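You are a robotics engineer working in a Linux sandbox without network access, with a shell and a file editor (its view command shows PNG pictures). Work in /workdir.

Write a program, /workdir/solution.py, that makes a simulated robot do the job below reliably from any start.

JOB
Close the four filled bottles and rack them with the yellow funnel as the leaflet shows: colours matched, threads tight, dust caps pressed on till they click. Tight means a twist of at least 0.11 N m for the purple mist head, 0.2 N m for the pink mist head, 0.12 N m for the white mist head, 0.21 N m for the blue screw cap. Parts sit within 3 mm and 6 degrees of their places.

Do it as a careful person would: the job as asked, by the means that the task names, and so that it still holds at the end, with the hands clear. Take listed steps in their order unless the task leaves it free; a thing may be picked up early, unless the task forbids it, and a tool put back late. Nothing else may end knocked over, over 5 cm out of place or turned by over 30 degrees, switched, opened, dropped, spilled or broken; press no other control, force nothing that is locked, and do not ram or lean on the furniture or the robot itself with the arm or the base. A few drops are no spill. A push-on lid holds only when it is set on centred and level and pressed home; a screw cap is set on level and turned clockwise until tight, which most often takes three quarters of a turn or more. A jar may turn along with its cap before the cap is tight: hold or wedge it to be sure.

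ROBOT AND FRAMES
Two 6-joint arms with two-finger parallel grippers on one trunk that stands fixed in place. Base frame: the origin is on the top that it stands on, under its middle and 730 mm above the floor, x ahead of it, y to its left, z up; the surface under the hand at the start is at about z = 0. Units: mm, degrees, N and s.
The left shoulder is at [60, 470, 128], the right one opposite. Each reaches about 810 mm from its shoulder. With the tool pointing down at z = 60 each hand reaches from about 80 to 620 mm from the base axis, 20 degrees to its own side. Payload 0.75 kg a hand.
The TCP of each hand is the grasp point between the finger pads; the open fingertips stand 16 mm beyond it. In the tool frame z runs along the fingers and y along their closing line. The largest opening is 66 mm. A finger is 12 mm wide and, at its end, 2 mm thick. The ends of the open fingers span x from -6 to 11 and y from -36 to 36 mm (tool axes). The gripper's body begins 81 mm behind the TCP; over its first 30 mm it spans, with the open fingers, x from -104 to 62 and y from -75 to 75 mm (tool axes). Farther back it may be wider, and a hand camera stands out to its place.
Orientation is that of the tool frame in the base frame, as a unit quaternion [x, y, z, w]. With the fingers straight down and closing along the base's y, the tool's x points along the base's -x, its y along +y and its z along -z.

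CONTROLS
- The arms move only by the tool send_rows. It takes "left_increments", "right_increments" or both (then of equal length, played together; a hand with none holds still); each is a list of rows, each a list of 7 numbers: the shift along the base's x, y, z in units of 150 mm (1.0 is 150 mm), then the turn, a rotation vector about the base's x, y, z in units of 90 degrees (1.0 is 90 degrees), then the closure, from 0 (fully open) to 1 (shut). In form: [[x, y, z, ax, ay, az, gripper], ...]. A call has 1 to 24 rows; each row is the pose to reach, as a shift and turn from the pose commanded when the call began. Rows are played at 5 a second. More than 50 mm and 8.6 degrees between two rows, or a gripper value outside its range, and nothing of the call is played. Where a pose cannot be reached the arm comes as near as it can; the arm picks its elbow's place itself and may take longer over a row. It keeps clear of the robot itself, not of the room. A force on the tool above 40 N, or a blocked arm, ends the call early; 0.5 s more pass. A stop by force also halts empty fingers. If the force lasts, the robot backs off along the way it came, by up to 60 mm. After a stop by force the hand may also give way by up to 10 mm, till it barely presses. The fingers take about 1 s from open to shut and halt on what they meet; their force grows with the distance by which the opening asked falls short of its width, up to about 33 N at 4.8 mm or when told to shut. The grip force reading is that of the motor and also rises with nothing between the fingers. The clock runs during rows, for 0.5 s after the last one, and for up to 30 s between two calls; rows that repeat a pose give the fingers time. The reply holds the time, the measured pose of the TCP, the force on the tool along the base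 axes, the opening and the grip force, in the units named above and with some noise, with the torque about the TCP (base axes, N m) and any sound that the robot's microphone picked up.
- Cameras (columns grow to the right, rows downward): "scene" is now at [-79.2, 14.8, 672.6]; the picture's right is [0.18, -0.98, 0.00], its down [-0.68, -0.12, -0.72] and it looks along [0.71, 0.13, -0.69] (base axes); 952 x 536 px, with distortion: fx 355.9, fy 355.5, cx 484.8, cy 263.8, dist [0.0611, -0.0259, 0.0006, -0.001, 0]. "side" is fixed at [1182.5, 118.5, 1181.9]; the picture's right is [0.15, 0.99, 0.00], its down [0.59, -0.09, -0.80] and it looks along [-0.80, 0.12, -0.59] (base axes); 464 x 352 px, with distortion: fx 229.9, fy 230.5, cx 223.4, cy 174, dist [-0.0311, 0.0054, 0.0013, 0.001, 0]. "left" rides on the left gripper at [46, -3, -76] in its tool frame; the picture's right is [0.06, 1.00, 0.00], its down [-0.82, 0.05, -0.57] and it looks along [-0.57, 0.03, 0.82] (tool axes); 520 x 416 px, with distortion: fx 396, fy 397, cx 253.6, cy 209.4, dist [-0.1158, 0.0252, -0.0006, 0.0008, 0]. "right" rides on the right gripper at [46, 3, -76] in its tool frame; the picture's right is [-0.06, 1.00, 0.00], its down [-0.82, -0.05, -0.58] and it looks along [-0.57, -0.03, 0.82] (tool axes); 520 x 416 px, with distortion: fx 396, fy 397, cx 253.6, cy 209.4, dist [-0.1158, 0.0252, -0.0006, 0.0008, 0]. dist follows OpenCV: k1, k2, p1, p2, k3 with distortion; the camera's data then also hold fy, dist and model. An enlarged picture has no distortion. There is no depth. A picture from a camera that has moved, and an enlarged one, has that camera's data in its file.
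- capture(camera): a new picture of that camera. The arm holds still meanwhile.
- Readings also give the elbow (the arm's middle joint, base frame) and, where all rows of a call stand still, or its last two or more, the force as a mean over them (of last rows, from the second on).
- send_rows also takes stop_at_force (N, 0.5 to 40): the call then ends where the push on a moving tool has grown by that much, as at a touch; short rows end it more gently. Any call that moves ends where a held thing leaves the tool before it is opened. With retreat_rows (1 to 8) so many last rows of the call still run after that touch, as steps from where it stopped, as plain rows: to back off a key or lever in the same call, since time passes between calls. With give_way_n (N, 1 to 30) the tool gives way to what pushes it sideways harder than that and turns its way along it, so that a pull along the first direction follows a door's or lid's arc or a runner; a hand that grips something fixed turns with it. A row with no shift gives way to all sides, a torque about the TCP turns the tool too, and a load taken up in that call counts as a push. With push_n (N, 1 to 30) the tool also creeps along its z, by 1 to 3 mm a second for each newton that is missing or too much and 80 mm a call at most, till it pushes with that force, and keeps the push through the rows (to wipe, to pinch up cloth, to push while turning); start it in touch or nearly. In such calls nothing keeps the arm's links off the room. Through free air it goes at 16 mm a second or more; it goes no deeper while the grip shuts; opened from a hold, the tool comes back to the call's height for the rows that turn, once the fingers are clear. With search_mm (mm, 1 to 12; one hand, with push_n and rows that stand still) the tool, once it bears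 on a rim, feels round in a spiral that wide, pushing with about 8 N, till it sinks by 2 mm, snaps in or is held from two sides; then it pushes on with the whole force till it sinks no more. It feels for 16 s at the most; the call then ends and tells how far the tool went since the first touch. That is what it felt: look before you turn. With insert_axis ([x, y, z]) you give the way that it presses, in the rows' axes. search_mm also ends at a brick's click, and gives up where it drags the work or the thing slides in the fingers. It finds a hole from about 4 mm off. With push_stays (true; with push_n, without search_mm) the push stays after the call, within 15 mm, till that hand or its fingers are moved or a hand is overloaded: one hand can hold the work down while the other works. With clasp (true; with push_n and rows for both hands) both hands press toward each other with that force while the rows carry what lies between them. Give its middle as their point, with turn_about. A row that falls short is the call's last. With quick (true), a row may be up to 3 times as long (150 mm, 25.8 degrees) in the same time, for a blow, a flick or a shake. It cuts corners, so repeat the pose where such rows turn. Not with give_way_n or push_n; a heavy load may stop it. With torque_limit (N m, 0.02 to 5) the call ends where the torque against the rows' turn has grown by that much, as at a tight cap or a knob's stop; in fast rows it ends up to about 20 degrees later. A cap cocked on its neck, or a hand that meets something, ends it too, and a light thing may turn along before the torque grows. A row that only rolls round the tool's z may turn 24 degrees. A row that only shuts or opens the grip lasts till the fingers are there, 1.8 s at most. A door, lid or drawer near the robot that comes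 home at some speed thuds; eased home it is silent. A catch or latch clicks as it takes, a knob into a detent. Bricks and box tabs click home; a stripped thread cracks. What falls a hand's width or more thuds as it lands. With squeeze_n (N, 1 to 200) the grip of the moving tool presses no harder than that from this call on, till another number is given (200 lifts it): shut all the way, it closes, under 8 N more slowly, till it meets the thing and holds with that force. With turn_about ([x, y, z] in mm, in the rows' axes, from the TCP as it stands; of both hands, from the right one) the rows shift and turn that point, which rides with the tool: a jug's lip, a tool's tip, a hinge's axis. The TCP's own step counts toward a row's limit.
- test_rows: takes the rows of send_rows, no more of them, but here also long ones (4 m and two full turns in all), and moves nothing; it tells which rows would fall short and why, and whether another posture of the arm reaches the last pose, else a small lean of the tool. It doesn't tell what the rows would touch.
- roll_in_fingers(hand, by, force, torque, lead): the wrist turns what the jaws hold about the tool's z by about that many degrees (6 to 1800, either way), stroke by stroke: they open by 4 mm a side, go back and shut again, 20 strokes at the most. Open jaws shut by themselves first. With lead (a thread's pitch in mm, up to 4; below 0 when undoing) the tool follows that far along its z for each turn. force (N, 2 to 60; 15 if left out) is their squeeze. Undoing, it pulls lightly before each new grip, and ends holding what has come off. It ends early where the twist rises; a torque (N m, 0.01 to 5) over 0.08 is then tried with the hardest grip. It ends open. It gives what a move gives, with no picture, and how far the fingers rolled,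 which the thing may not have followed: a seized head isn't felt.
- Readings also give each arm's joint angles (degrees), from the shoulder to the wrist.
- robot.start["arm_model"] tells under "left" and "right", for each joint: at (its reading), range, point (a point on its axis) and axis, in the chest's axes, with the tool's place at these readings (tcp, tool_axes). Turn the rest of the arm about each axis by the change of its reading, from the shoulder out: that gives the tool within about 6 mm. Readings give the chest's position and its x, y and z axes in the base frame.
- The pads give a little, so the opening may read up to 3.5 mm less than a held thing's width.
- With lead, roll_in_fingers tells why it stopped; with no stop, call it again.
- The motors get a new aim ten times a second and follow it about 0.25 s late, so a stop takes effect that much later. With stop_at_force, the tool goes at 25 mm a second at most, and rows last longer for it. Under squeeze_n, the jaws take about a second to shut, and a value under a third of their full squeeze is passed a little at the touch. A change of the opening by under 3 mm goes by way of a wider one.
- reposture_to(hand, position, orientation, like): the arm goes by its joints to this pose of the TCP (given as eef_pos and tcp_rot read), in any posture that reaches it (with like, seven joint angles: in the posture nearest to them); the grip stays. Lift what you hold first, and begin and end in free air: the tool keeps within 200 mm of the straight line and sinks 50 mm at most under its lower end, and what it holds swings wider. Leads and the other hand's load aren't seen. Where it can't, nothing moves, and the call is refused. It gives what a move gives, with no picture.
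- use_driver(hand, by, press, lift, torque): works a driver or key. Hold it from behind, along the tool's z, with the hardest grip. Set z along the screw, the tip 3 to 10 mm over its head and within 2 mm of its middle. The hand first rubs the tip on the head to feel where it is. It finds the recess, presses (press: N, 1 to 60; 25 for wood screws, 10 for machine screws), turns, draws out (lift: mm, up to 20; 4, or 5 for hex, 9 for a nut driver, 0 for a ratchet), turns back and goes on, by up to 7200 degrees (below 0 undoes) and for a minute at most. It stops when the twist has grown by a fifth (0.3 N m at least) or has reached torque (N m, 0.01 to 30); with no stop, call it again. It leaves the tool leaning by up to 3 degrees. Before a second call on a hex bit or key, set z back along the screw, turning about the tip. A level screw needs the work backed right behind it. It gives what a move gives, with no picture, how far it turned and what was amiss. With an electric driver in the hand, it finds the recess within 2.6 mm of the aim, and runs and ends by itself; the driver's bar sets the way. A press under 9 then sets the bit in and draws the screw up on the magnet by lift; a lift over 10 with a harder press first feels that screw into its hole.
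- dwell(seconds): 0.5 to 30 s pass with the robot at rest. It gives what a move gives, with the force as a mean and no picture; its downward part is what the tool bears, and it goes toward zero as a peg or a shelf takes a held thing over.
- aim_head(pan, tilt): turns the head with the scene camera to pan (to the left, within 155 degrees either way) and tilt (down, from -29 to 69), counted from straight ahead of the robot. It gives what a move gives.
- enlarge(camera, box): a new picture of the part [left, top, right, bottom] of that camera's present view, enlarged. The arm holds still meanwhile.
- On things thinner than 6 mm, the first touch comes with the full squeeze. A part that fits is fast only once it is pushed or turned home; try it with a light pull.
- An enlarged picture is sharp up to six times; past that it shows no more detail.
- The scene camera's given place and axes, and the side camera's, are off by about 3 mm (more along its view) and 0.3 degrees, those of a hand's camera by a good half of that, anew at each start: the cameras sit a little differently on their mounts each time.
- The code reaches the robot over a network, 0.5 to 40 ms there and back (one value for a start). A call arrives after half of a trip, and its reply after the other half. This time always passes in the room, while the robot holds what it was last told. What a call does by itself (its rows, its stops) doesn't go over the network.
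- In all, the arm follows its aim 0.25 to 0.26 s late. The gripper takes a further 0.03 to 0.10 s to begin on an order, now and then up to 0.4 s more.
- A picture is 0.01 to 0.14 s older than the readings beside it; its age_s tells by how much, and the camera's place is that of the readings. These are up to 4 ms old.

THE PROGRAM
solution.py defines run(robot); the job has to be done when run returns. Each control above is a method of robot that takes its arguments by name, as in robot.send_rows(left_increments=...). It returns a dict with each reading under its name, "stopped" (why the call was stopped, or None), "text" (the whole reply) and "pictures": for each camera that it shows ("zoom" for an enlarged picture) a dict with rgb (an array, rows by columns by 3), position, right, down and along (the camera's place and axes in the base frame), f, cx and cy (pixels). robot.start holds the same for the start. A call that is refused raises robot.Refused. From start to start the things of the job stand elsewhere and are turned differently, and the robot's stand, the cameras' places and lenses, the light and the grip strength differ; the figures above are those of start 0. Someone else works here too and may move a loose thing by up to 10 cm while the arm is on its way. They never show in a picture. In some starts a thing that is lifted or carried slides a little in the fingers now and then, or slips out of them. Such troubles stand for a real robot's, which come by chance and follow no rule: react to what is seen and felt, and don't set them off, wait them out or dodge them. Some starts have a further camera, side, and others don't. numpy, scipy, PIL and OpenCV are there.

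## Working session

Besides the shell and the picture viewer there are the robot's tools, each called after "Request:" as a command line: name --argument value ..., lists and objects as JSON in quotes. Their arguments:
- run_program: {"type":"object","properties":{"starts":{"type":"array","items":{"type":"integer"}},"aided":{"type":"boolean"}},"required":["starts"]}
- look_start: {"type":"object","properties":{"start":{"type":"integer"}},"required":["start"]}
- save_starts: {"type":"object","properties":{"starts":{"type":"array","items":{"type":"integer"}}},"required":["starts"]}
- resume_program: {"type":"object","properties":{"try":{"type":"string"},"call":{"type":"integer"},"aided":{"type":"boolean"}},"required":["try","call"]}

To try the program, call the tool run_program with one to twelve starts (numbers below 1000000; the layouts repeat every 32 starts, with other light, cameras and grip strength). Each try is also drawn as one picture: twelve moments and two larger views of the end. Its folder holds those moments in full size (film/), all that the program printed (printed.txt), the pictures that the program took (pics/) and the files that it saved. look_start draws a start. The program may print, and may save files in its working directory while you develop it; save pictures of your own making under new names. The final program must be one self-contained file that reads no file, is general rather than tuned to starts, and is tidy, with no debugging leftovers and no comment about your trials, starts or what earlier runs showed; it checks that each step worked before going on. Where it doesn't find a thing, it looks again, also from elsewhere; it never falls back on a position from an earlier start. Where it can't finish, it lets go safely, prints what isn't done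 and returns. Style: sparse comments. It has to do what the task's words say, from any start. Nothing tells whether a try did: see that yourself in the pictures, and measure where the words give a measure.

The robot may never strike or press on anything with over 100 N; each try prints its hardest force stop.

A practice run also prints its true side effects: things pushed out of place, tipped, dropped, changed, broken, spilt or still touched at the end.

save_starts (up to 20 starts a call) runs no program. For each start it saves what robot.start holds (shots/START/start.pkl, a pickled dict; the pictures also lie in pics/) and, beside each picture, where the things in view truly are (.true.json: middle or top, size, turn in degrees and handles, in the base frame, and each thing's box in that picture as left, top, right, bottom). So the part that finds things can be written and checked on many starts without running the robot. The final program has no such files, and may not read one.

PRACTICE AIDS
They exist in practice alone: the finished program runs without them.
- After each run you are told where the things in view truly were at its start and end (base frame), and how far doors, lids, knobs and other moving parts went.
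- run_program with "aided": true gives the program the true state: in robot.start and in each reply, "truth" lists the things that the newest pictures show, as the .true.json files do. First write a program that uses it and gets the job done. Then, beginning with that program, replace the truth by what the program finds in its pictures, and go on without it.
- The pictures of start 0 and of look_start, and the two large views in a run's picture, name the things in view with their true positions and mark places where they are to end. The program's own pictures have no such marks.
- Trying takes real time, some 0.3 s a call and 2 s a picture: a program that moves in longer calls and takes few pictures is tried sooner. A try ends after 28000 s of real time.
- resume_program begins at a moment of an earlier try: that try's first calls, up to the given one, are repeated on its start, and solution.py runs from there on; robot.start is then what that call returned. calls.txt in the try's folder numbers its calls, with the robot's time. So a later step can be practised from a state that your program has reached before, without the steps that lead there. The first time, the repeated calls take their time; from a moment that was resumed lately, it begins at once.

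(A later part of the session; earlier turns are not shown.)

Request:
run_program --starts '[5]' --aided true

```text
start 5: the program crashed; ended at 2 s after 9 calls; force stops 0; side effects: none; picture: runs/003_start5/film.png
truly, at the start (base frame, mm): yellow funnel middle [479.0, -184.0, 30.0], turned 12.0 degrees; purple-banded bottle middle [476.0, 68.0, 46.0], turned 157.0 degrees; pink-banded bottle middle [500.0, -81.0, 46.0], turned -158.0 degrees; white-banded bottle middle [306.0, 66.0, 55.0], turned -143.0 degrees; refill bottle middle [334.0, -170.0, 78.0], turned -103.0 degrees; purple mist head middle [405.0, -195.0, 74.0], turned -90.0 degrees; purple dust cap middle [367.0, -267.0, 19.0], turned 0.0 degrees; pink mist head middle [405.0, -250.0, 74.0], turned -90.0 degrees; white mist head middle [405.0, -140.0, 74.0], turned -90.0 degrees; white dust cap middle [333.0, -319.0, 19.0], turned -6.0 degrees; blue screw cap middle [436.0, -359.0, 13.0], turned -175.0 degrees; green spray button middle [330.0, 370.0, 109.0], slid to -0.0 (shut 0.0, open 5.0); green spray head middle [330.0, 370.0, 77.0], turned -120.0 degrees; lab beaker middle [480.0, 520.0, 48.0], turned -160.0 degrees; purple spray button middle [339.0, -473.0, 107.0], slid to -0.0 (shut 0.0, open 5.0); green-topped spray bottle middle [330.0, 370.0, 47.0], turned -120.0 degrees
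truly, at the end (base frame, mm): yellow funnel middle [479.0, -184.0, 30.0], turned 12.0 degrees; purple-banded bottle middle [476.0, 68.0, 46.0], turned 157.0 degrees; pink-banded bottle middle [500.0, -81.0, 46.0], turned -158.0 degrees; white-banded bottle middle [306.0, 66.0, 55.0], turned -143.0 degrees; refill bottle middle [334.0, -170.0, 78.0], turned -103.0 degrees; purple mist head middle [405.0, -195.0, 74.0], turned -90.0 degrees; purple dust cap middle [367.0, -267.0, 19.0], turned 0.0 degrees; pink mist head middle [405.0, -250.0, 74.0], turned -90.0 degrees; pink dust cap middle [451.0, -263.0, 10.0], turned 55.0 degrees; white mist head middle [405.0, -140.0, 74.0], turned -90.0 degrees; white dust cap middle [333.0, -319.0, 19.0], turned -6.0 degrees; blue screw cap middle [436.0, -359.0, 13.0], turned -175.0 degrees; green spray button middle [330.0, 370.0, 109.0], slid to -0.0 (shut 0.0, open 5.0); green spray head middle [330.0, 370.0, 77.0], turned -120.0 degrees; lab beaker middle [480.0, 520.0, 48.0], turned -160.0 degrees; purple spray button middle [339.0, -473.0, 107.0], slid to -0.0 (shut 0.0, open 5.0)
truly, parts that move: green spray button slides from 0 (shut) to 5 (open) mm: -0 at the start, -0 to -0 on the way, -0 at the end; purple spray button slides from 0 (shut) to 5 (open) mm: -0 at the start, -0 to -0 on the way, -0 at the end
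chest axes: [[1.0, 0.0, 0.0], [0.0, 1.0, 0.0], [0.0, 0.0, 1.0]]
head pan, tilt: [-14.9, 35.0]
2.69 times; it has an f, cx and cy of its own {'position': array([-74.9, -22.6, 685.9]), 'right': array([-0.2574, -0.9663,  0.    ]), 'down': array([-0.554 ,  0.1476, -0.8194]), 'along': array([ 0.7917, -0.2109, -0.5733]), 'f': 1110.6, 'cx': 514.8, 'cy': 195.9, 'age_s': 0.122, 'rgb': (537, 952, 3)}
5.96 times; it has an f, cx and cy of its own {'position': array([-74.9, -22.6, 685.9]), 'right': array([-0.2574, -0.9663,  0.    ]), 'down': array([-0.5539,  0.1476, -0.8194]), 'along': array([ 0.7918, -0.2109, -0.5733]), 'f': 2460.1, 'cx': 795.3, 'cy': 207.4, 'age_s': 0.138, 'rgb': (537, 952, 3)}
5.96 times; it has an f, cx and cy of its own {'position': array([-74.9, -22.6, 685.9]), 'right': array([-0.2574, -0.9663,  0.    ]), 'down': array([-0.5539,  0.1476, -0.8194]), 'along': array([ 0.7918, -0.2109, -0.5733]), 'f': 2457.9, 'cx': 349.8, 'cy': 273.0, 'age_s': 0.135, 'rgb': (537, 952, 3)}
5.98 times; it has an f, cx and cy of its own {'position': array([-74.9, -22.6, 685.9]), 'right': array([-0.2574, -0.9663,  0.    ]), 'down': array([-0.5539,  0.1476, -0.8194]), 'along': array([ 0.7918, -0.2109, -0.5732]), 'f': 2466.7, 'cx': 760.5, 'cy': -114.4, 'age_s': 0.118, 'rgb': (537, 952, 3)}
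5.97 times; it has an f, cx and cy of its own {'position': array([-74.9, -22.6, 685.9]), 'right': array([-0.2574, -0.9663,  0.    ]), 'down': array([-0.5539,  0.1476, -0.8194]), 'along': array([ 0.7918, -0.2109, -0.5732]), 'f': 2464.5, 'cx': 331.6, 'cy': -36.9, 'age_s': 0.135, 'rgb': (537, 952, 3)}
4.52 times; it has an f, cx and cy of its own {'position': array([-74.9, -22.6, 685.9]), 'right': array([-0.2574, -0.9663,  0.    ]), 'down': array([-0.5539,  0.1476, -0.8194]), 'along': array([ 0.7918, -0.2109, -0.5732]), 'f': 1863.7, 'cx': 308.9, 'cy': -207.9, 'age_s': 0.132, 'rgb': (537, 952, 3)}
Traceback (most recent call last):
  File "solution.py", line 14, in run
    r=robot.enlarge(camera='scene',box=[int(u-w),int(v-h),int(u+w),int(v+h)])
Refused: 567 is not a number from 0 to 536
```

```bash
cd /workdir; ls -R runs/003_start5 | head -60; cat runs/003_start5/calls.txt; cd runs/003_start5/pics; python3 -c "
import cv2,numpy as np,glob
f=sorted(glob.glob('*zoom*.png')); print(f)
im=[cv2.imread(x) for x in f]
cv2.imwrite('/workdir/dev/a.jpg',np.vstack([np.hstack(im[1:3]),np.hstack(im[3:5]),np.hstack([im[0],im[5]])]),[1,92])"
```

```text
runs/003_start5:
calls.txt
film
film.png
pics
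printed.txt
solution.py

runs/003_start5/film:
00_0s.png
01_0s.png
02_0s.png
03_1s.png
04_1s.png
05_1s.png
06_1s.png
07_1s.png
08_1s.png
09_2s.png
10_2s.png
11_2s.png

runs/003_start5/pics:
000_left.json
000_left.png
000_right.json
000_right.png
000_scene.json
000_scene.png
000_side.json
000_side.png
002_scene.json
002_scene.png
003_zoom.json
003_zoom.png
004_zoom.json
004_zoom.png
005_zoom.json
005_zoom.png
006_zoom.json
006_zoom.png
007_zoom.json
007_zoom.png
008_zoom.json
008_zoom.png
1 1.3 s aim_head
2 1.3 s capture
3 1.3 s enlarge
4 1.4 s enlarge
5 1.4 s enlarge
6 1.5 s enlarge
7 1.5 s enlarge
8 1.5 s enlarge
['003_zoom.png', '004_zoom.png', '005_zoom.png', '006_zoom.png', '007_zoom.png', '008_zoom.png']
```

View /workdir/dev/a.jpg

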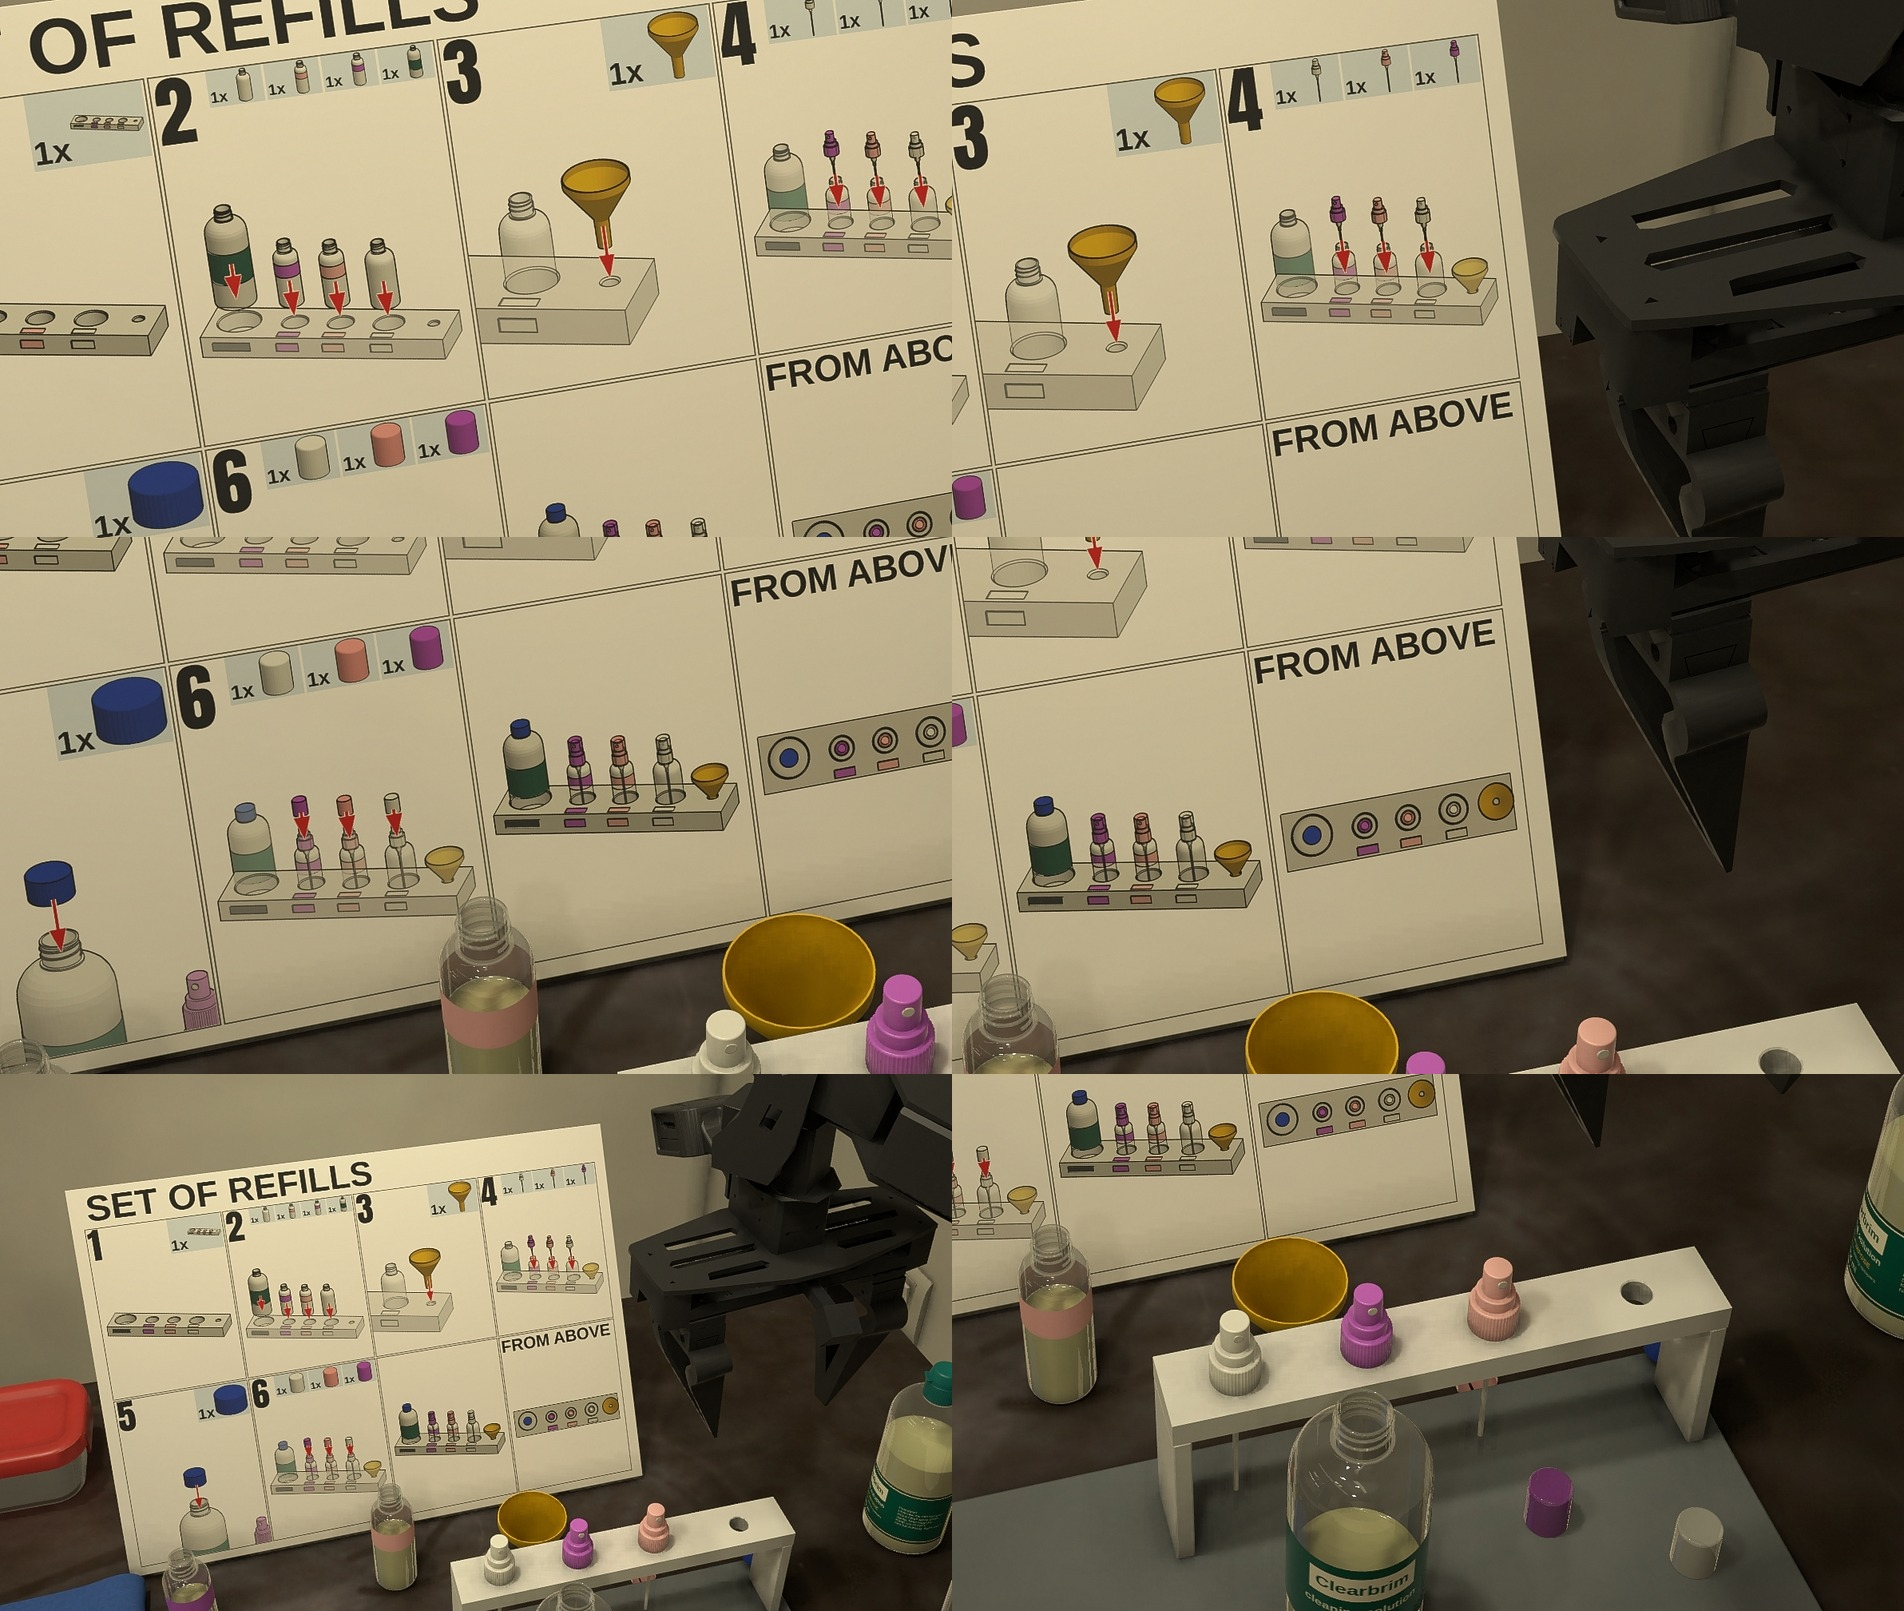

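```bash
cd /workdir
cat > solution.py <<'E'
import numpy as np, time, pickle
from scipy.spatial.transform import Rotation as Rot
def Rz(a): return Rot.from_euler('z',a,degrees=True).as_matrix()
def Ry(a): return Rot.from_euler('y',a,degrees=True).as_matrix()
def Rx(a): return Rot.from_euler('x',a,degrees=True).as_matrix()
DOWN=np.diag([-1.,1,-1])
LOG=[]
def strip(r): return {k:(v if k!='pictures' else {c:{a:b for a,b in p.items() if a!='rgb'} for c,p in v.items()}) for k,v in r.items()}
def run(robot):
    r=robot.start
    cmd={h:[np.array(r[h+'_eef_pos']),Rot.from_quat(r[h+'_tcp_rot']).as_matrix()] for h in('left','right')}
    def move(h,p,R,g=0,hold=2):
        p0,R0=cmd[h]; d=np.array(p)-p0; w=Rot.from_matrix(R@R0.T).as_rotvec(degrees=True)
        n=int(max(1,np.ceil(np.linalg.norm(d)/35),np.ceil(np.linalg.norm(w)/8)))
        rows=[list(d*k/n/150)+list(w*k/n/90)+[g] for k in range(1,n+1)]
        rows+=[rows[-1]]*hold
        t=time.time(); r=robot.send_rows(**{h+'_increments':rows}); t=time.time()-t
        cmd[h]=[np.array(p,float),R]
        e=np.array(r[h+'_eef_pos'])-p; ew=Rot.from_matrix(Rot.from_quat(r[h+'_tcp_rot']).as_matrix()@R.T).as_rotvec(degrees=True)
        print('move',h,n,'wall %.2f'%t,'t',r['t'],'err',e.round(1),ew.round(1),'F',r[h+'_wrist_force'],r[h+'_torque'],r['stopped'],list(r.get('pictures',{})))
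        LOG.append(('move',h,np.array(p),R,strip(r)))
        return r
    def cap(c):
        t=time.time(); r=robot.capture(camera=c); LOG.append(('cap',c,strip(r))); print('  cap %.2f'%(time.time()-t)); return r
    r=robot.aim_head(pan=-20,tilt=55); cap('scene')
    first=True
    for p,yaw,pit in [((320,-260,260),0,0),((250,-200,260),0,0),((150,-200,240),0,0),((150,-120,220),0,0),((200,-120,240),0,15),((300,-100,260),0,15),((300,-100,260),30,0),((300,-200,260),30,15),((350,-300,260),45,15),((350,-350,260),45,0),((250,-300,260),60,0),((250,-300,260),30,25),((250,-200,280),-20,15),((380,-200,260),0,0),((380,-200,260),0,20),((400,-100,260),20,0),((300,0,260),0,0),((300,-200,330),0,20),((250,-200,260),0,0)]:
        r=move('right',p,Rz(yaw)@Ry(pit)@DOWN)
        if first: print(r['text']); first=False
        r=cap('right')
    print(r['text'])
    for k in range(6):
        move('right',cmd['right'][0]+[1,0,0],cmd['right'][1])
    for k in range(6):
        move('right',cmd['right'][0]+[0,1,0],cmd['right'][1])
    for k in range(6):
        move('right',cmd['right'][0]+[0,0,1],cmd['right'][1])
    for k in range(6):
        move('right',cmd['right'][0]+[0,0,-1],cmd['right'][1])
    for g in (0.3,0.6,0.8,1.0):
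        r=move('right',cmd['right'][0],cmd['right'][1],g,hold=5); print(r['right_finger_gap'],r['right_gripper_force']); cap('right')
    print(robot.test_rows(right_increments=[[1,1,0,0,0,0,0],[2,2,0,0,0,0,0]]))
    pickle.dump(LOG,open('log.pkl','wb'))
E
```

```text
(no output)
```

Request:
run_program --starts '[5]'

```text
start 5: the program ran to its end; ended at 67 s after 73 calls; force stops 0; side effects: none; picture: runs/004_start5/film.png
truly, at the start (base frame, mm): yellow funnel middle [479.0, -184.0, 30.0], turned 12.0 degrees; purple-banded bottle middle [476.0, 68.0, 46.0], turned 157.0 degrees; pink-banded bottle middle [500.0, -81.0, 46.0], turned -158.0 degrees; white-banded bottle middle [306.0, 66.0, 55.0], turned -143.0 degrees; refill bottle middle [334.0, -170.0, 78.0], turned -103.0 degrees; purple mist head middle [405.0, -195.0, 74.0], turned -90.0 degrees; purple dust cap middle [367.0, -267.0, 19.0], turned 0.0 degrees; pink mist head middle [405.0, -250.0, 74.0], turned -90.0 degrees; white mist head middle [405.0, -140.0, 74.0], turned -90.0 degrees; white dust cap middle [333.0, -319.0, 19.0], turned -6.0 degrees; blue screw cap middle [436.0, -359.0, 13.0], turned -175.0 degrees; green spray button middle [330.0, 370.0, 109.0], slid to -0.0 (shut 0.0, open 5.0); green spray head middle [330.0, 370.0, 77.0], turned -120.0 degrees; lab beaker middle [480.0, 520.0, 48.0], turned -160.0 degrees; purple spray button middle [339.0, -473.0, 107.0], slid to -0.0 (shut 0.0, open 5.0); green-topped spray bottle middle [330.0, 370.0, 47.0], turned -120.0 degrees
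truly, at the end (base frame, mm): yellow funnel middle [479.0, -184.0, 30.0], turned 12.0 degrees; purple-banded bottle middle [476.0, 68.0, 46.0], turned 157.0 degrees; pink-banded bottle middle [500.0, -81.0, 46.0], turned -158.0 degrees; white-banded bottle middle [306.0, 66.0, 55.0], turned -143.0 degrees; refill bottle middle [334.0, -170.0, 78.0], turned -103.0 degrees; purple mist head middle [405.0, -195.0, 74.0], turned -90.0 degrees; purple dust cap middle [367.0, -267.0, 19.0], turned 0.0 degrees; pink mist head middle [405.0, -250.0, 74.0], turned -90.0 degrees; white mist head middle [405.0, -140.0, 74.0], turned -90.0 degrees; white dust cap middle [333.0, -319.0, 19.0], turned -6.0 degrees; blue screw cap middle [436.0, -359.0, 13.0], turned -175.0 degrees; green spray button middle [330.0, 370.0, 109.0], slid to -0.0 (shut 0.0, open 5.0); green spray head middle [330.0, 370.0, 77.0], turned -120.0 degrees; sprayer board middle [365.0, -140.0, 47.0], turned -90.0 degrees; bottle rack middle [210.0, -140.0, 16.0], turned -90.0 degrees; lab beaker middle [480.0, 520.0, 48.0], turned -160.0 degrees
truly, parts that move: green spray button slides from 0 (shut) to 5 (open) mm: -0 at the start, -0 to -0 on the way, -0 at the end; purple spray button slides from 0 (shut) to 5 (open) mm: -0 at the start, -0 to -0 on the way, -0 at the end; white spray button slides from 0 (shut) to 5 (open) mm: -0 at the start, -0 to -0 on the way, -0 at the end; flip lid of the solution bottle turns from 0 (shut) to 150 (open) degrees: -0 at the start, -0 to -0 on the way, -0 at the end; pink spray button slides from 0 (shut) to 5 (open) mm: -0 at the start, -0 to -0 on the way, -0 at the end; blue spray button slides from 0 (shut) to 5 (open) mm: -0 at the start, -0 to -0 on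 the way, -0 at the end; dip tube of the green head turns from -32 (shut) to 32 (open) degrees: -0.1 at the start, -0.1 to -0.1 on the way, -0.1 at the end
-5.5, -3.9] [-0.01, 0.05, 0.03] None []
move right 1 wall 1.05 t 45.5 err [ 50.6 -30.8 -10.3] [ 0.2 -3.1 10.7] F [-3.5, -5.7, -2.5] [0.02, 0.03, 0.03] None []
move right 1 wall 1.24 t 46.6 err [ 50.6 -30.  -10.8] [ 0.2 -3.1 10.7] F [-3.8, -5.2, -6.2] [0.14, -0.09, 0.04] None []
move right 1 wall 1.24 t 47.8 err [ 50.4 -30.2 -10.8] [ 0.2 -3.1 10.7] F [-4.0, -5.7, -5.2] [0.15, -0.13, 0.01] None []
move right 1 wall 1.25 t 48.9 err [ 50.4 -30.2 -10.9] [ 0.2 -3.1 10.7] F [-4.4, -4.6, -3.6] [0.1, -0.08, 0.01] None []
move right 1 wall 1.95 t 50.0 err [ 50.5 -30.1 -11.7] [ 0.2 -3.1 10.7] F [-4.2, -3.7, -4.4] [0.15, -0.1, 0.04] None []
move right 1 wall 1.19 t 51.1 err [ 50.2 -30.3 -11.9] [ 0.1 -3.  10.7] F [-4.2, -6.9, -6.0] [0.18, -0.14, 0.06] None []
move right 1 wall 1.25 t 52.2 err [ 50.3 -30.2 -11.6] [ 0.1 -3.  10.7] F [-4.3, -6.2, -5.9] [0.14, -0.12, 0.01] None []
move right 1 wall 1.24 t 53.3 err [ 50.4 -30.1 -10.3] [ 0.1 -3.  10.7] F [-4.2, -4.0, -4.9] [0.1, -0.03, 0.01] None []
move right 1 wall 1.26 t 54.4 err [ 50.6 -30.   -9.2] [ 0.1 -3.  10.7] F [-3.2, -3.4, -2.7] [-0.03, 0.06, 0.01] None []
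move right 1 wall 1.74 t 55.5 err [ 50.6 -29.8  -8.2] [ 0.1 -3.  10.7] F [-1.3, -1.8, 0.1] [-0.12, 0.18, 0.01] None []
move right 1 wall 1.03 t 56.6 err [ 50.6 -29.5  -7.3] [ 0.2 -3.2 10.7] F [-2.2, -0.5, 0.8] [-0.16, 0.19, -0.02] None []
move right 1 wall 1.40 t 57.7 err [ 51.1 -29.   -6.5] [ 0.3 -3.2 10.7] F [1.2, 0.9, 3.3] [-0.13, 0.18, -0.03] None []
move right 1 wall 1.07 t 58.8 err [ 51.9 -28.6  -5.8] [ 0.5 -3.4 10.7] F [0.5, 0.8, 3.6] [-0.12, 0.19, -0.02] None []
move right 1 wall 1.70 t 60.7 err [ 51.6 -28.1  -7.7] [ 0.6 -3.3 10.7] F [1.2, 0.9, 2.2] [-0.12, 0.06, -0.01] None []
45.9 0.0
  cap 1.65
move right 1 wall 1.72 t 62.9 err [ 52.2 -28.3  -8.2] [ 0.5 -3.4 10.7] F [1.8, 1.2, 3.7] [-0.13, 0.2, 0.05] None []
25.8 0.1
  cap 1.16
move right 1 wall 2.29 t 64.8 err [ 51.9 -28.2  -8.5] [ 0.5 -3.4 10.7] F [-0.8, -0.1, 0.9] [-0.03, -0.04, -0.01] None []
12.9 0.0
  cap 1.17
move right 1 wall 1.77 t 66.7 err [ 51.7 -28.   -8.7] [ 0.5 -3.2 10.7] F [-0.9, 0.3, 0.8] [-0.01, -0.07, -0.02] None []
0.0 26.2
  cap 1.64
{'stopped': None, 'text': 'right hand would fall short: row 1, 2 (row 1: the arm is stretched; short by 42.0 mm and 0.0 degrees; no clear posture reaches the last pose from here)', 'right hand would fall short': 'row 1, 2 (row 1: the arm is stretched; short by 42.0 mm and 0.0 degrees; no clear posture reaches the last pose from here)', 'pictures': {}}
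```

```bash
cd /workdir; ls runs; ls runs/*4_start5
```

```text
003_start5
004_start5
calls.txt
film
film.png
log.pkl
pics
printed.txt
solution.py
```

```bash
cd /workdir; grep -v '^  cap' runs/004_start5/printed.txt | cut -c1-170 | head -90
```

```text
move right 2 wall 1.19 t 2.6 err [ 1.5  1.4 -5.5] [-0.5  1.   0. ] F [8.2, 4.8, 5.0] [-0.16, 0.19, -0.01] None []
t: 2.6
left_eef_pos: [397.0, 470.7, 293.3]
left_tcp_rot: [0.001, 1.0, 0.0, -0.004]
left_wrist_force: [0.6, 0.6, 0.3]
left_mean force: [0.94, -0.03, 1.35]
left_torque: [0.05, 0.13, 0.0]
left_finger_gap: 66.0
left_gripper_force: 0.0
left_joint angles: [-0.1, -2.7, 0.0, 80.7, 0.0, 102.6, -0.2]
left_elbow: [106.4, 468.7, 432.7]
right_eef_pos: [321.5, -258.6, 254.5]
right_tcp_rot: [0.0, 1.0, -0.004, -0.009]
right_wrist_force: [8.2, 4.8, 5.0]
right_mean force: [7.41, 5.2, 4.3]
right_torque: [-0.16, 0.19, -0.01]
right_finger_gap: 66.0
right_gripper_force: 0.1
right_joint angles: [38.8, -3.5, 0.0, 89.0, 0.2, 95.6, 38.7]
right_elbow: [93.3, -441.8, 431.7]
right joints allow a turn about the tool's z of: [130.0, -210.0]
chest position: [0.2, -0.0, 128.2]
chest axes: [[1.0, 0.0, 0.0], [0.0, 1.0, 0.0], [0.0, 0.0, 1.0]]
head pan, tilt: [-20.0, 55.0]
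move right 3 wall 1.83 t 4.2 err [ 0.1  1.5 -4. ] [-0.7  0.7  0.1] F [3.8, 4.8, 2.8] [-0.14, 0.11, 0.05] None []
move right 3 wall 1.25 t 5.7 err [ 2.1  0.  -2.4] [-0.8  0.2  0.1] F [3.5, 6.7, 3.9] [-0.18, 0.14, 0.01] None []
move right 3 wall 1.72 t 7.2 err [-1.1 -5.2 -0.6] [-0.3 -0.1  0.1] F [-1.0, -8.7, -4.1] [-0.16, 0.09, 0.03] None []
move right 2 wall 1.75 t 8.6 err [-2.1 -3.3 -0.5] [ 0.1 -0.5 -0. ] F [-5.3, -8.4, -5.7] [0.15, -0.17, -0.09] None []
move right 3 wall 1.46 t 10.1 err [-3.6 -1.5 -1.6] [-0.1 -0.2 -0.1] F [-8.9, -10.8, -7.4] [0.2, -0.1, -0.07] None []
move right 5 wall 1.71 t 12.0 err [  2.5   2.9 -14.4] [-1.2  1.2 -0.1] F [8.2, 12.3, 6.3] [-0.16, 0.16, -0.07] None []
move right 3 wall 1.78 t 13.6 err [ 3.   5.2 -8. ] [-0.4  1.  -0.1] F [7.5, 8.6, 3.6] [0.13, -0.17, -0.06] None []
move right 4 wall 1.80 t 15.3 err [ 2.5  2.6 -6.1] [ 0.1  1.6 -0. ] F [8.6, 6.4, 4.7] [-0.1, 0.22, -0.04] None []
move right 2 wall 1.15 t 16.6 err [ 1.5 -0.1 -4.8] [-0.2  1.7 -0.2] F [8.9, 3.7, 5.1] [-0.08, 0.19, -0.01] None []
move right 4 wall 1.82 t 18.4 err [ 0.1 -0.1 -1.9] [ 0.2  1.2 -0.2] F [4.4, 3.4, 1.8] [0.12, -0.17, -0.02] None []
move right 5 wall 1.84 t 20.3 err [-3.2 -1.   1.6] [ 0.5 -0.4  0.1] F [-5.5, -4.5, -4.6] [0.13, -0.22, -0.04] None []
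move right 7 wall 2.38 t 22.6 err [-2.1 -4.1  1.4] [-0.6 -0.3  0.2] F [-5.1, -6.8, -5.8] [-0.16, 0.12, 0.02] None []
move right 4 wall 1.75 t 24.4 err [-4.6 -1.3 -0.7] [ 0.   0.3 -0.3] F [-8.1, -6.2, -5.5] [-0.11, 0.19, -0.01] None []
move right 3 wall 1.65 t 25.9 err [-2.4 -1.2 -0.3] [ 0.  -0.4  0.2] F [-12.3, -7.4, -7.9] [0.11, -0.23, -0.02] None []
move right 4 wall 1.70 t 27.6 err [-0.3 -1.4  1.2] [ 0.2  0.4 -0.2] F [-10.1, -12.2, -8.7] [0.18, -0.11, -0.02] None []
move right 5 wall 1.20 t 28.7 err [ 52.2 -55.   -0.4] [ 0.  -0.1 11.1] F [-4.2, -5.7, -2.0] [0.19, -0.1, 0.04] None []
move right 7 wall 2.17 t 30.6 err [ 57.9 -23.6 -21.8] [ 3.  -1.9  9.8] F [11.5, 9.3, 7.6] [0.12, -0.17, -0.1] None []
move right 3 wall 1.70 t 32.2 err [ 51.9 -25.6 -15.4] [-0.3 -2.1 10.7] F [7.3, 6.6, 5.0] [-0.12, 0.18, 0.01] None []
taken
move right 1 wall 1.21 t 33.3 err [ 51.3 -25.6 -15.4] [-0.5 -2.3 10.7] F [4.5, 4.2, 2.5] [-0.01, 0.07, 0.01] None []
move right 1 wall 1.28 t 34.4 err [ 50.3 -25.7 -15.4] [-0.5 -2.3 10.7] F [3.8, 3.1, 1.1] [-0.01, 0.1, 0.0] None []
move right 1 wall 1.31 t 35.5 err [ 50.1 -26.3 -15.3] [-0.5 -2.3 10.7] F [2.8, 2.3, 0.2] [-0.01, 0.03, -0.06] None []
move right 1 wall 1.28 t 36.6 err [ 50.3 -27.6 -15. ] [-0.5 -2.4 10.7] F [-0.7, -0.4, -1.5] [-0.01, 0.05, 0.01] None []
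move right 1 wall 1.23 t 37.8 err [ 49.9 -27.9 -14.9] [-0.5 -2.4 10.7] F [-1.2, -0.5, -2.4] [-0.08, 0.11, -0.03] None []
move right 1 wall 2.00 t 38.9 err [ 49.3 -28.  -14.6] [-0.3 -2.4 10.7] F [-3.5, -1.7, -3.2] [-0.04, 0.1, -0.01] None []
move right 1 wall 1.27 t 40.0 err [ 49.5 -29.  -14.3] [-0.3 -2.4 10.7] F [-2.4, -1.9, -3.5] [-0.04, 0.06, -0.02] None []
move right 1 wall 1.25 t 41.1 err [ 49.6 -29.9 -14. ] [-0.2 -2.5 10.7] F [-3.7, -3.2, -4.9] [-0.01, 0.08, -0.01] None []
move right 1 wall 1.19 t 42.2 err [ 49.8 -29.9 -12.8] [-0.1 -2.8 10.7] F [-3.4, -4.2, -4.4] [-0.01, 0.07, 0.0] None []
move right 1 wall 0.97 t 43.3 err [ 51.  -29.8 -10.5] [ 0.1 -3.  10.7] F [-4.6, -5.3, -5.0] [0.08, -0.06, 0.03] None []
move right 1 wall 2.01 t 44.4 err [ 50.9 -30.3 -10.4] [ 0.2 -3.1 10.7] F [-4.3, -5.5, -3.9] [-0.01, 0.05, 0.03] None []
move right 1 wall 1.05 t 45.5 err [ 50.6 -30.8 -10.3] [ 0.2 -3.1 10.7] F [-3.5, -5.7, -2.5] [0.02, 0.03, 0.03] None []
move right 1 wall 1.24 t 46.6 err [ 50.6 -30.  -10.8] [ 0.2 -3.1 10.7] F [-3.8, -5.2, -6.2] [0.14, -0.09, 0.04] None []
move right 1 wall 1.24 t 47.8 err [ 50.4 -30.2 -10.8] [ 0.2 -3.1 10.7] F [-4.0, -5.7, -5.2] [0.15, -0.13, 0.01] None []
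move right 1 wall 1.25 t 48.9 err [ 50.4 -30.2 -10.9] [ 0.2 -3.1 10.7] F [-4.4, -4.6, -3.6] [0.1, -0.08, 0.01] None []
move right 1 wall 1.95 t 50.0 err [ 50.5 -30.1 -11.7] [ 0.2 -3.1 10.7] F [-4.2, -3.7, -4.4] [0.15, -0.1, 0.04] None []
move right 1 wall 1.19 t 51.1 err [ 50.2 -30.3 -11.9] [ 0.1 -3.  10.7] F [-4.2, -6.9, -6.0] [0.18, -0.14, 0.06] None []
move right 1 wall 1.25 t 52.2 err [ 50.3 -30.2 -11.6] [ 0.1 -3.  10.7] F [-4.3, -6.2, -5.9] [0.14, -0.12, 0.01] None []
move right 1 wall 1.24 t 53.3 err [ 50.4 -30.1 -10.3] [ 0.1 -3.  10.7] F [-4.2, -4.0, -4.9] [0.1, -0.03, 0.01] None []
move right 1 wall 1.26 t 54.4 err [ 50.6 -30.   -9.2] [ 0.1 -3.  10.7] F [-3.2, -3.4, -2.7] [-0.03, 0.06, 0.01] None []
move right 1 wall 1.74 t 55.5 err [ 50.6 -29.8  -8.2] [ 0.1 -3.  10.7] F [-1.3, -1.8, 0.1] [-0.12, 0.18, 0.01] None []
move right 1 wall 1.03 t 56.6 err [ 50.6 -29.5  -7.3] [ 0.2 -3.2 10.7] F [-2.2, -0.5, 0.8] [-0.16, 0.19, -0.02] None []
move right 1 wall 1.40 t 57.7 err [ 51.1 -29.   -6.5] [ 0.3 -3.2 10.7] F [1.2, 0.9, 3.3] [-0.13, 0.18, -0.03] None []
move right 1 wall 1.07 t 58.8 err [ 51.9 -28.6  -5.8] [ 0.5 -3.4 10.7] F [0.5, 0.8, 3.6] [-0.12, 0.19, -0.02] None []
move right 1 wall 1.70 t 60.7 err [ 51.6 -28.1  -7.7] [ 0.6 -3.3 10.7] F [1.2, 0.9, 2.2] [-0.12, 0.06, -0.01] None []
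45.9 0.0
move right 1 wall 1.72 t 62.9 err [ 52.2 -28.3  -8.2] [ 0.5 -3.4 10.7] F [1.8, 1.2, 3.7] [-0.13, 0.2, 0.05] None []
25.8 0.1
move right 1 wall 2.29 t 64.8 err [ 51.9 -28.2  -8.5] [ 0.5 -3.4 10.7] F [-0.8, -0.1, 0.9] [-0.03, -0.04, -0.01] None []
12.9 0.0
move right 1 wall 1.77 t 66.7 err [ 51.7 -28.   -8.7] [ 0.5 -3.2 10.7] F [-0.9, 0.3, 0.8] [-0.01, -0.07, -0.02] None []
0.0 26.2
{'stopped': None, 'text': 'right hand would fall short: row 1, 2 (row 1: the arm is stretched; short by 42.0 mm and 0.0 degrees; no clear posture reaches the last pose fr
```

```bash
cd /workdir; grep -A45 'move right 3 wall 1.70 t 32.2' runs/004_start5/printed.txt | grep -v '^move\|^  cap' | head -5; cat > dev/kin.py <<'E'
import numpy as np
from scipy.spatial.transform import Rotation as Rot
def rv(w): return Rot.from_rotvec(w).as_matrix()
class Kin:
    def __init__(s,m,chest=(0,0,128.1)):
        k=[0,1,3,4,5,6]
        s.q0=np.array(m['at'])[k]; s.P=np.array(m['point'])[k]+chest; s.A=np.array(m['axis'])[k]; s.A/=np.linalg.norm(s.A,axis=1)[:,None]
        s.p=np.array(m['tcp'])+chest; s.R=Rot.from_matrix(np.array(m['tool_axes']).T).as_matrix()
    def fk(s,q,full=False):
        R=np.eye(3);t=np.zeros(3);PP=[];AA=[]
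        for i in range(6):
            PP.append(R@s.P[i]+t);AA.append(R@s.A[i])
            r=rv(s.A[i]*np.radians(q[i]-s.q0[i])); t=t+R@(s.P[i]-r@s.P[i]); R=R@r
        p=R@s.p+t
        if full: return p,R@s.R,np.array(PP),np.array(AA)
        return p,R@s.R
    def jac(s,q):
        p,R,P,A=s.fk(q,True); return np.vstack([np.cross(A,p-P).T,A.T])
    def ik(s,p,R,q):
        q=np.array(q,float)
        for _ in range(30):
            a,b=s.fk(q); e=np.r_[p-a,Rot.from_matrix(R@b.T).as_rotvec()]
            q+=np.degrees(np.linalg.solve(s.jac(q),e))
        return q
E
python3 - <<'E'
import sys; sys.path.insert(0,'dev')
from kin import *
import pickle
np.set_printoptions(suppress=True,linewidth=200,precision=2)
d=pickle.load(open('shots/5/start.pkl','rb'))
K=Kin(d['arm_model']['right'])
print(K.fk(np.zeros(6),True))
KL=Kin(d['arm_model']['left'])
print(KL.fk(np.zeros(6),True))
L=pickle.load(open('runs/004_start5/log.pkl','rb'))
k=[0,1,3,4,5,6]; qp=K.q0; n=0
for e in L:
    if e[0]!='move': continue
    r=e[4]; q=np.array(r['right_joint angles'])[k]
    p,R=K.fk(q); Rr=Rot.from_quat(r['right_tcp_rot']).as_matrix()
    qm=K.ik(np.array(r['right_eef_pos']),Rr,q)
    qc=K.ik(e[2],e[3],q)
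    J=K.jac(q); tau=J[:3].T@np.array(r['right_mean force'])/1000+J[3:].T@np.array(r['right_torque'])
    print('fkerr',p-r['right_eef_pos'],'mv',(q-qp).round(0),'q-qc',q-qc,'tau',tau); qp=q
    n+=1
    if n==16: break
E
```

```text
taken
45.9 0.0
25.8 0.1
12.9 0.0
0.0 26.2
(array([ 119.52, -469.99,  928.  ]), array([[ 1., -0., -0.],
       [ 0.,  1.,  0.],
       [ 0., -0.,  1.]]), array([[  60.  , -470.  ,   80.1 ],
       [  60.  , -470.  ,  128.1 ],
       [ 119.56, -470.01,  428.15],
       [ 119.62, -470.05,  628.15],
       [ 119.56, -469.97,  728.19],
       [ 119.56, -470.  ,  833.  ]]), array([[ 0.,  0.,  1.],
       [ 0.,  1.,  0.],
       [ 0.,  1., -0.],
       [ 0.,  0.,  1.],
       [ 0.,  1., -0.],
       [-0.,  0.,  1.]]))
(array([119.57, 469.97, 927.87]), array([[ 1.,  0., -0.],
       [-0.,  1.,  0.],
       [ 0., -0.,  1.]]), array([[ 60.  , 470.  ,  80.1 ],
       [ 60.  , 470.  , 128.1 ],
       [119.55, 470.02, 428.14],
       [119.57, 469.99, 628.15],
       [119.59, 470.02, 728.16],
       [119.58, 470.04, 832.87]]), array([[ 0.,  0., -1.],
       [ 0.,  1.,  0.],
       [ 0.,  1., -0.],
       [-0., -0., -1.],
       [ 0.,  1., -0.],
       [ 0., -0., -1.]]))
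fkerr [ 0.29 -0.06  0.5 ] mv [ 1. -0.  9.  0. -8.  1.] q-qc [-0.12  1.05 -0.22  0.17  0.23 -0.18] tau [-0.21 -0.05 -2.61 -0.12 -1.54  0.01]
fkerr [-0.05  0.06  0.18] mv [16. -1.  1.  0.  0. 16.] q-qc [ 0.05  0.83 -0.19  0.17  0.33 -0.01] tau [-0.06  0.16 -1.81 -0.05 -1.17 -0.05]
fkerr [-0.18 -0.1   0.04] mv [16. -9. 13. -0. -4. 16.] q-qc [-0.34  0.6  -0.12 -0.04  0.3  -0.4 ] tau [-0.03 -0.03 -2.45  0.05 -1.33 -0.01]
fkerr [-0.03 -0.27  0.03] mv [  4.  13. -10.  -0.  -3.   4.] q-qc [ 0.04 -0.87  1.15 -0.14  0.01 -0.02] tau [-0.07  0.65  2.82 -0.01  1.74 -0.03]
fkerr [-0.01  0.07 -0.26] mv [-14.   7. -12.  13.  11. -13.] q-qc [ 0.22 -0.95  1.33 -0.37 -0.67  0.14] tau [ 0.3   0.55  2.64 -0.27  1.39  0.05]
fkerr [ 0.23 -0.1   0.28] mv [-10.  17. -29.  -0.  14.  -7.] q-qc [ 0.26 -1.12  2.04 -0.2  -1.02  0.13] tau [ 0.39  0.97  2.91 -0.12  2.01  0.02]
fkerr [-0.17 -0.13  0.45] mv [  5.  -5.   9. -12. -11. -29.] q-qc [-0.23  1.59  0.32  0.38 -0.26 -0.09] tau [-0.27 -0.84 -3.48 -0.04 -2.45  0.07]
fkerr [-0.05  0.04  0.25] mv [-11.  -7.  11.   4.  10. -10.] q-qc [ 0.01  1.65 -0.63  0.45 -0.14  0.19] tau [-0.18 -0.12 -2.88  0.03 -2.22  0.05]
fkerr [ 0.   -0.16  0.07] mv [-14.  -5.   7.  -8.  -1. -31.] q-qc [-0.32  1.47 -0.55  0.8   0.42 -0.26] tau [ 0.2   0.13 -2.62  0.08 -1.61  0.02]
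fkerr [ 0.03 -0.01 -0.23] mv [-10. -14.  15.   3. -16.  -9.] q-qc [-0.39  1.2  -0.3   0.42  0.65 -0.25] tau [ 0.06 -0.1  -2.53  0.05 -1.42  0.01]
fkerr [0.02 0.11 0.52] mv [ 19. -12.  11.   0.   0.   4.] q-qc [-0.73  0.42 -0.08  0.92  0.32 -0.49] tau [-0.2  -0.16 -2.29 -0.14 -1.52  0.02]
fkerr [-0.1  -0.16 -0.06] mv [ -2.  14. -11.   4.  20.  29.] q-qc [ 0.11 -0.86  0.56  0.21 -0.12  0.01] tau [ 0.15  0.    2.25 -0.05  0.77  0.03]
fkerr [-0.17  0.4   0.43] mv [  8.   3.  -9.   9. -12.  59.] q-qc [ 0.21 -0.65  0.32 -0.61  0.46  0.  ] tau [ 0.14  0.55  2.69 -0.32  1.67  0.03]
fkerr [0.14 0.2  0.05] mv [ -6.  14. -15. -13.  -5. -29.] q-qc [ 0.15 -0.73  1.16  0.27 -0.16  0.49] tau [0.01 1.01 3.26 0.04 2.25 0.01]
fkerr [-0.04  0.58 -0.05] mv [ -5.  13. -17.  12.  20.  -1.] q-qc [ 0.19 -0.95  1.52 -0.29 -0.89 -0.29] tau [ 0.57  0.84  2.91 -0.15  1.93 -0.02]
fkerr [0.04 0.06 0.35] mv [ 12.  14. -28. -12.  -2. -12.] q-qc [-0.22 -0.13 -0.08  0.38  0.27  0.12] tau [0.17 1.73 2.75 0.09 2.67 0.02]
```

```bash
cd /workdir; cd runs/004_start5/pics; python3 -c "
import cv2,numpy as np,glob
f=sorted(glob.glob('*right.png')); print(f)
im=[cv2.imread(x) for x in f]
im=[im[i] for i in (1,2,3,4,5,6,8,10,12,14,21,23)]
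cv2.imwrite('/workdir/dev/a.jpg',np.vstack([np.hstack(im[i:i+4]) for i in (0,4,8)]),[1,90])"
```

```text
['000_right.png', '004_right.png', '006_right.png', '008_right.png', '011_right.png', '013_right.png', '015_right.png', '017_right.png', '020_right.png', '022_right.png', '024_right.png', '026_right.png', '029_right.png', '031_right.png', '033_right.png', '036_right.png', '038_right.png', '040_right.png', '042_right.png', '045_right.png', '076_right.png', '078_right.png', '080_right.png', '083_right.png']
```

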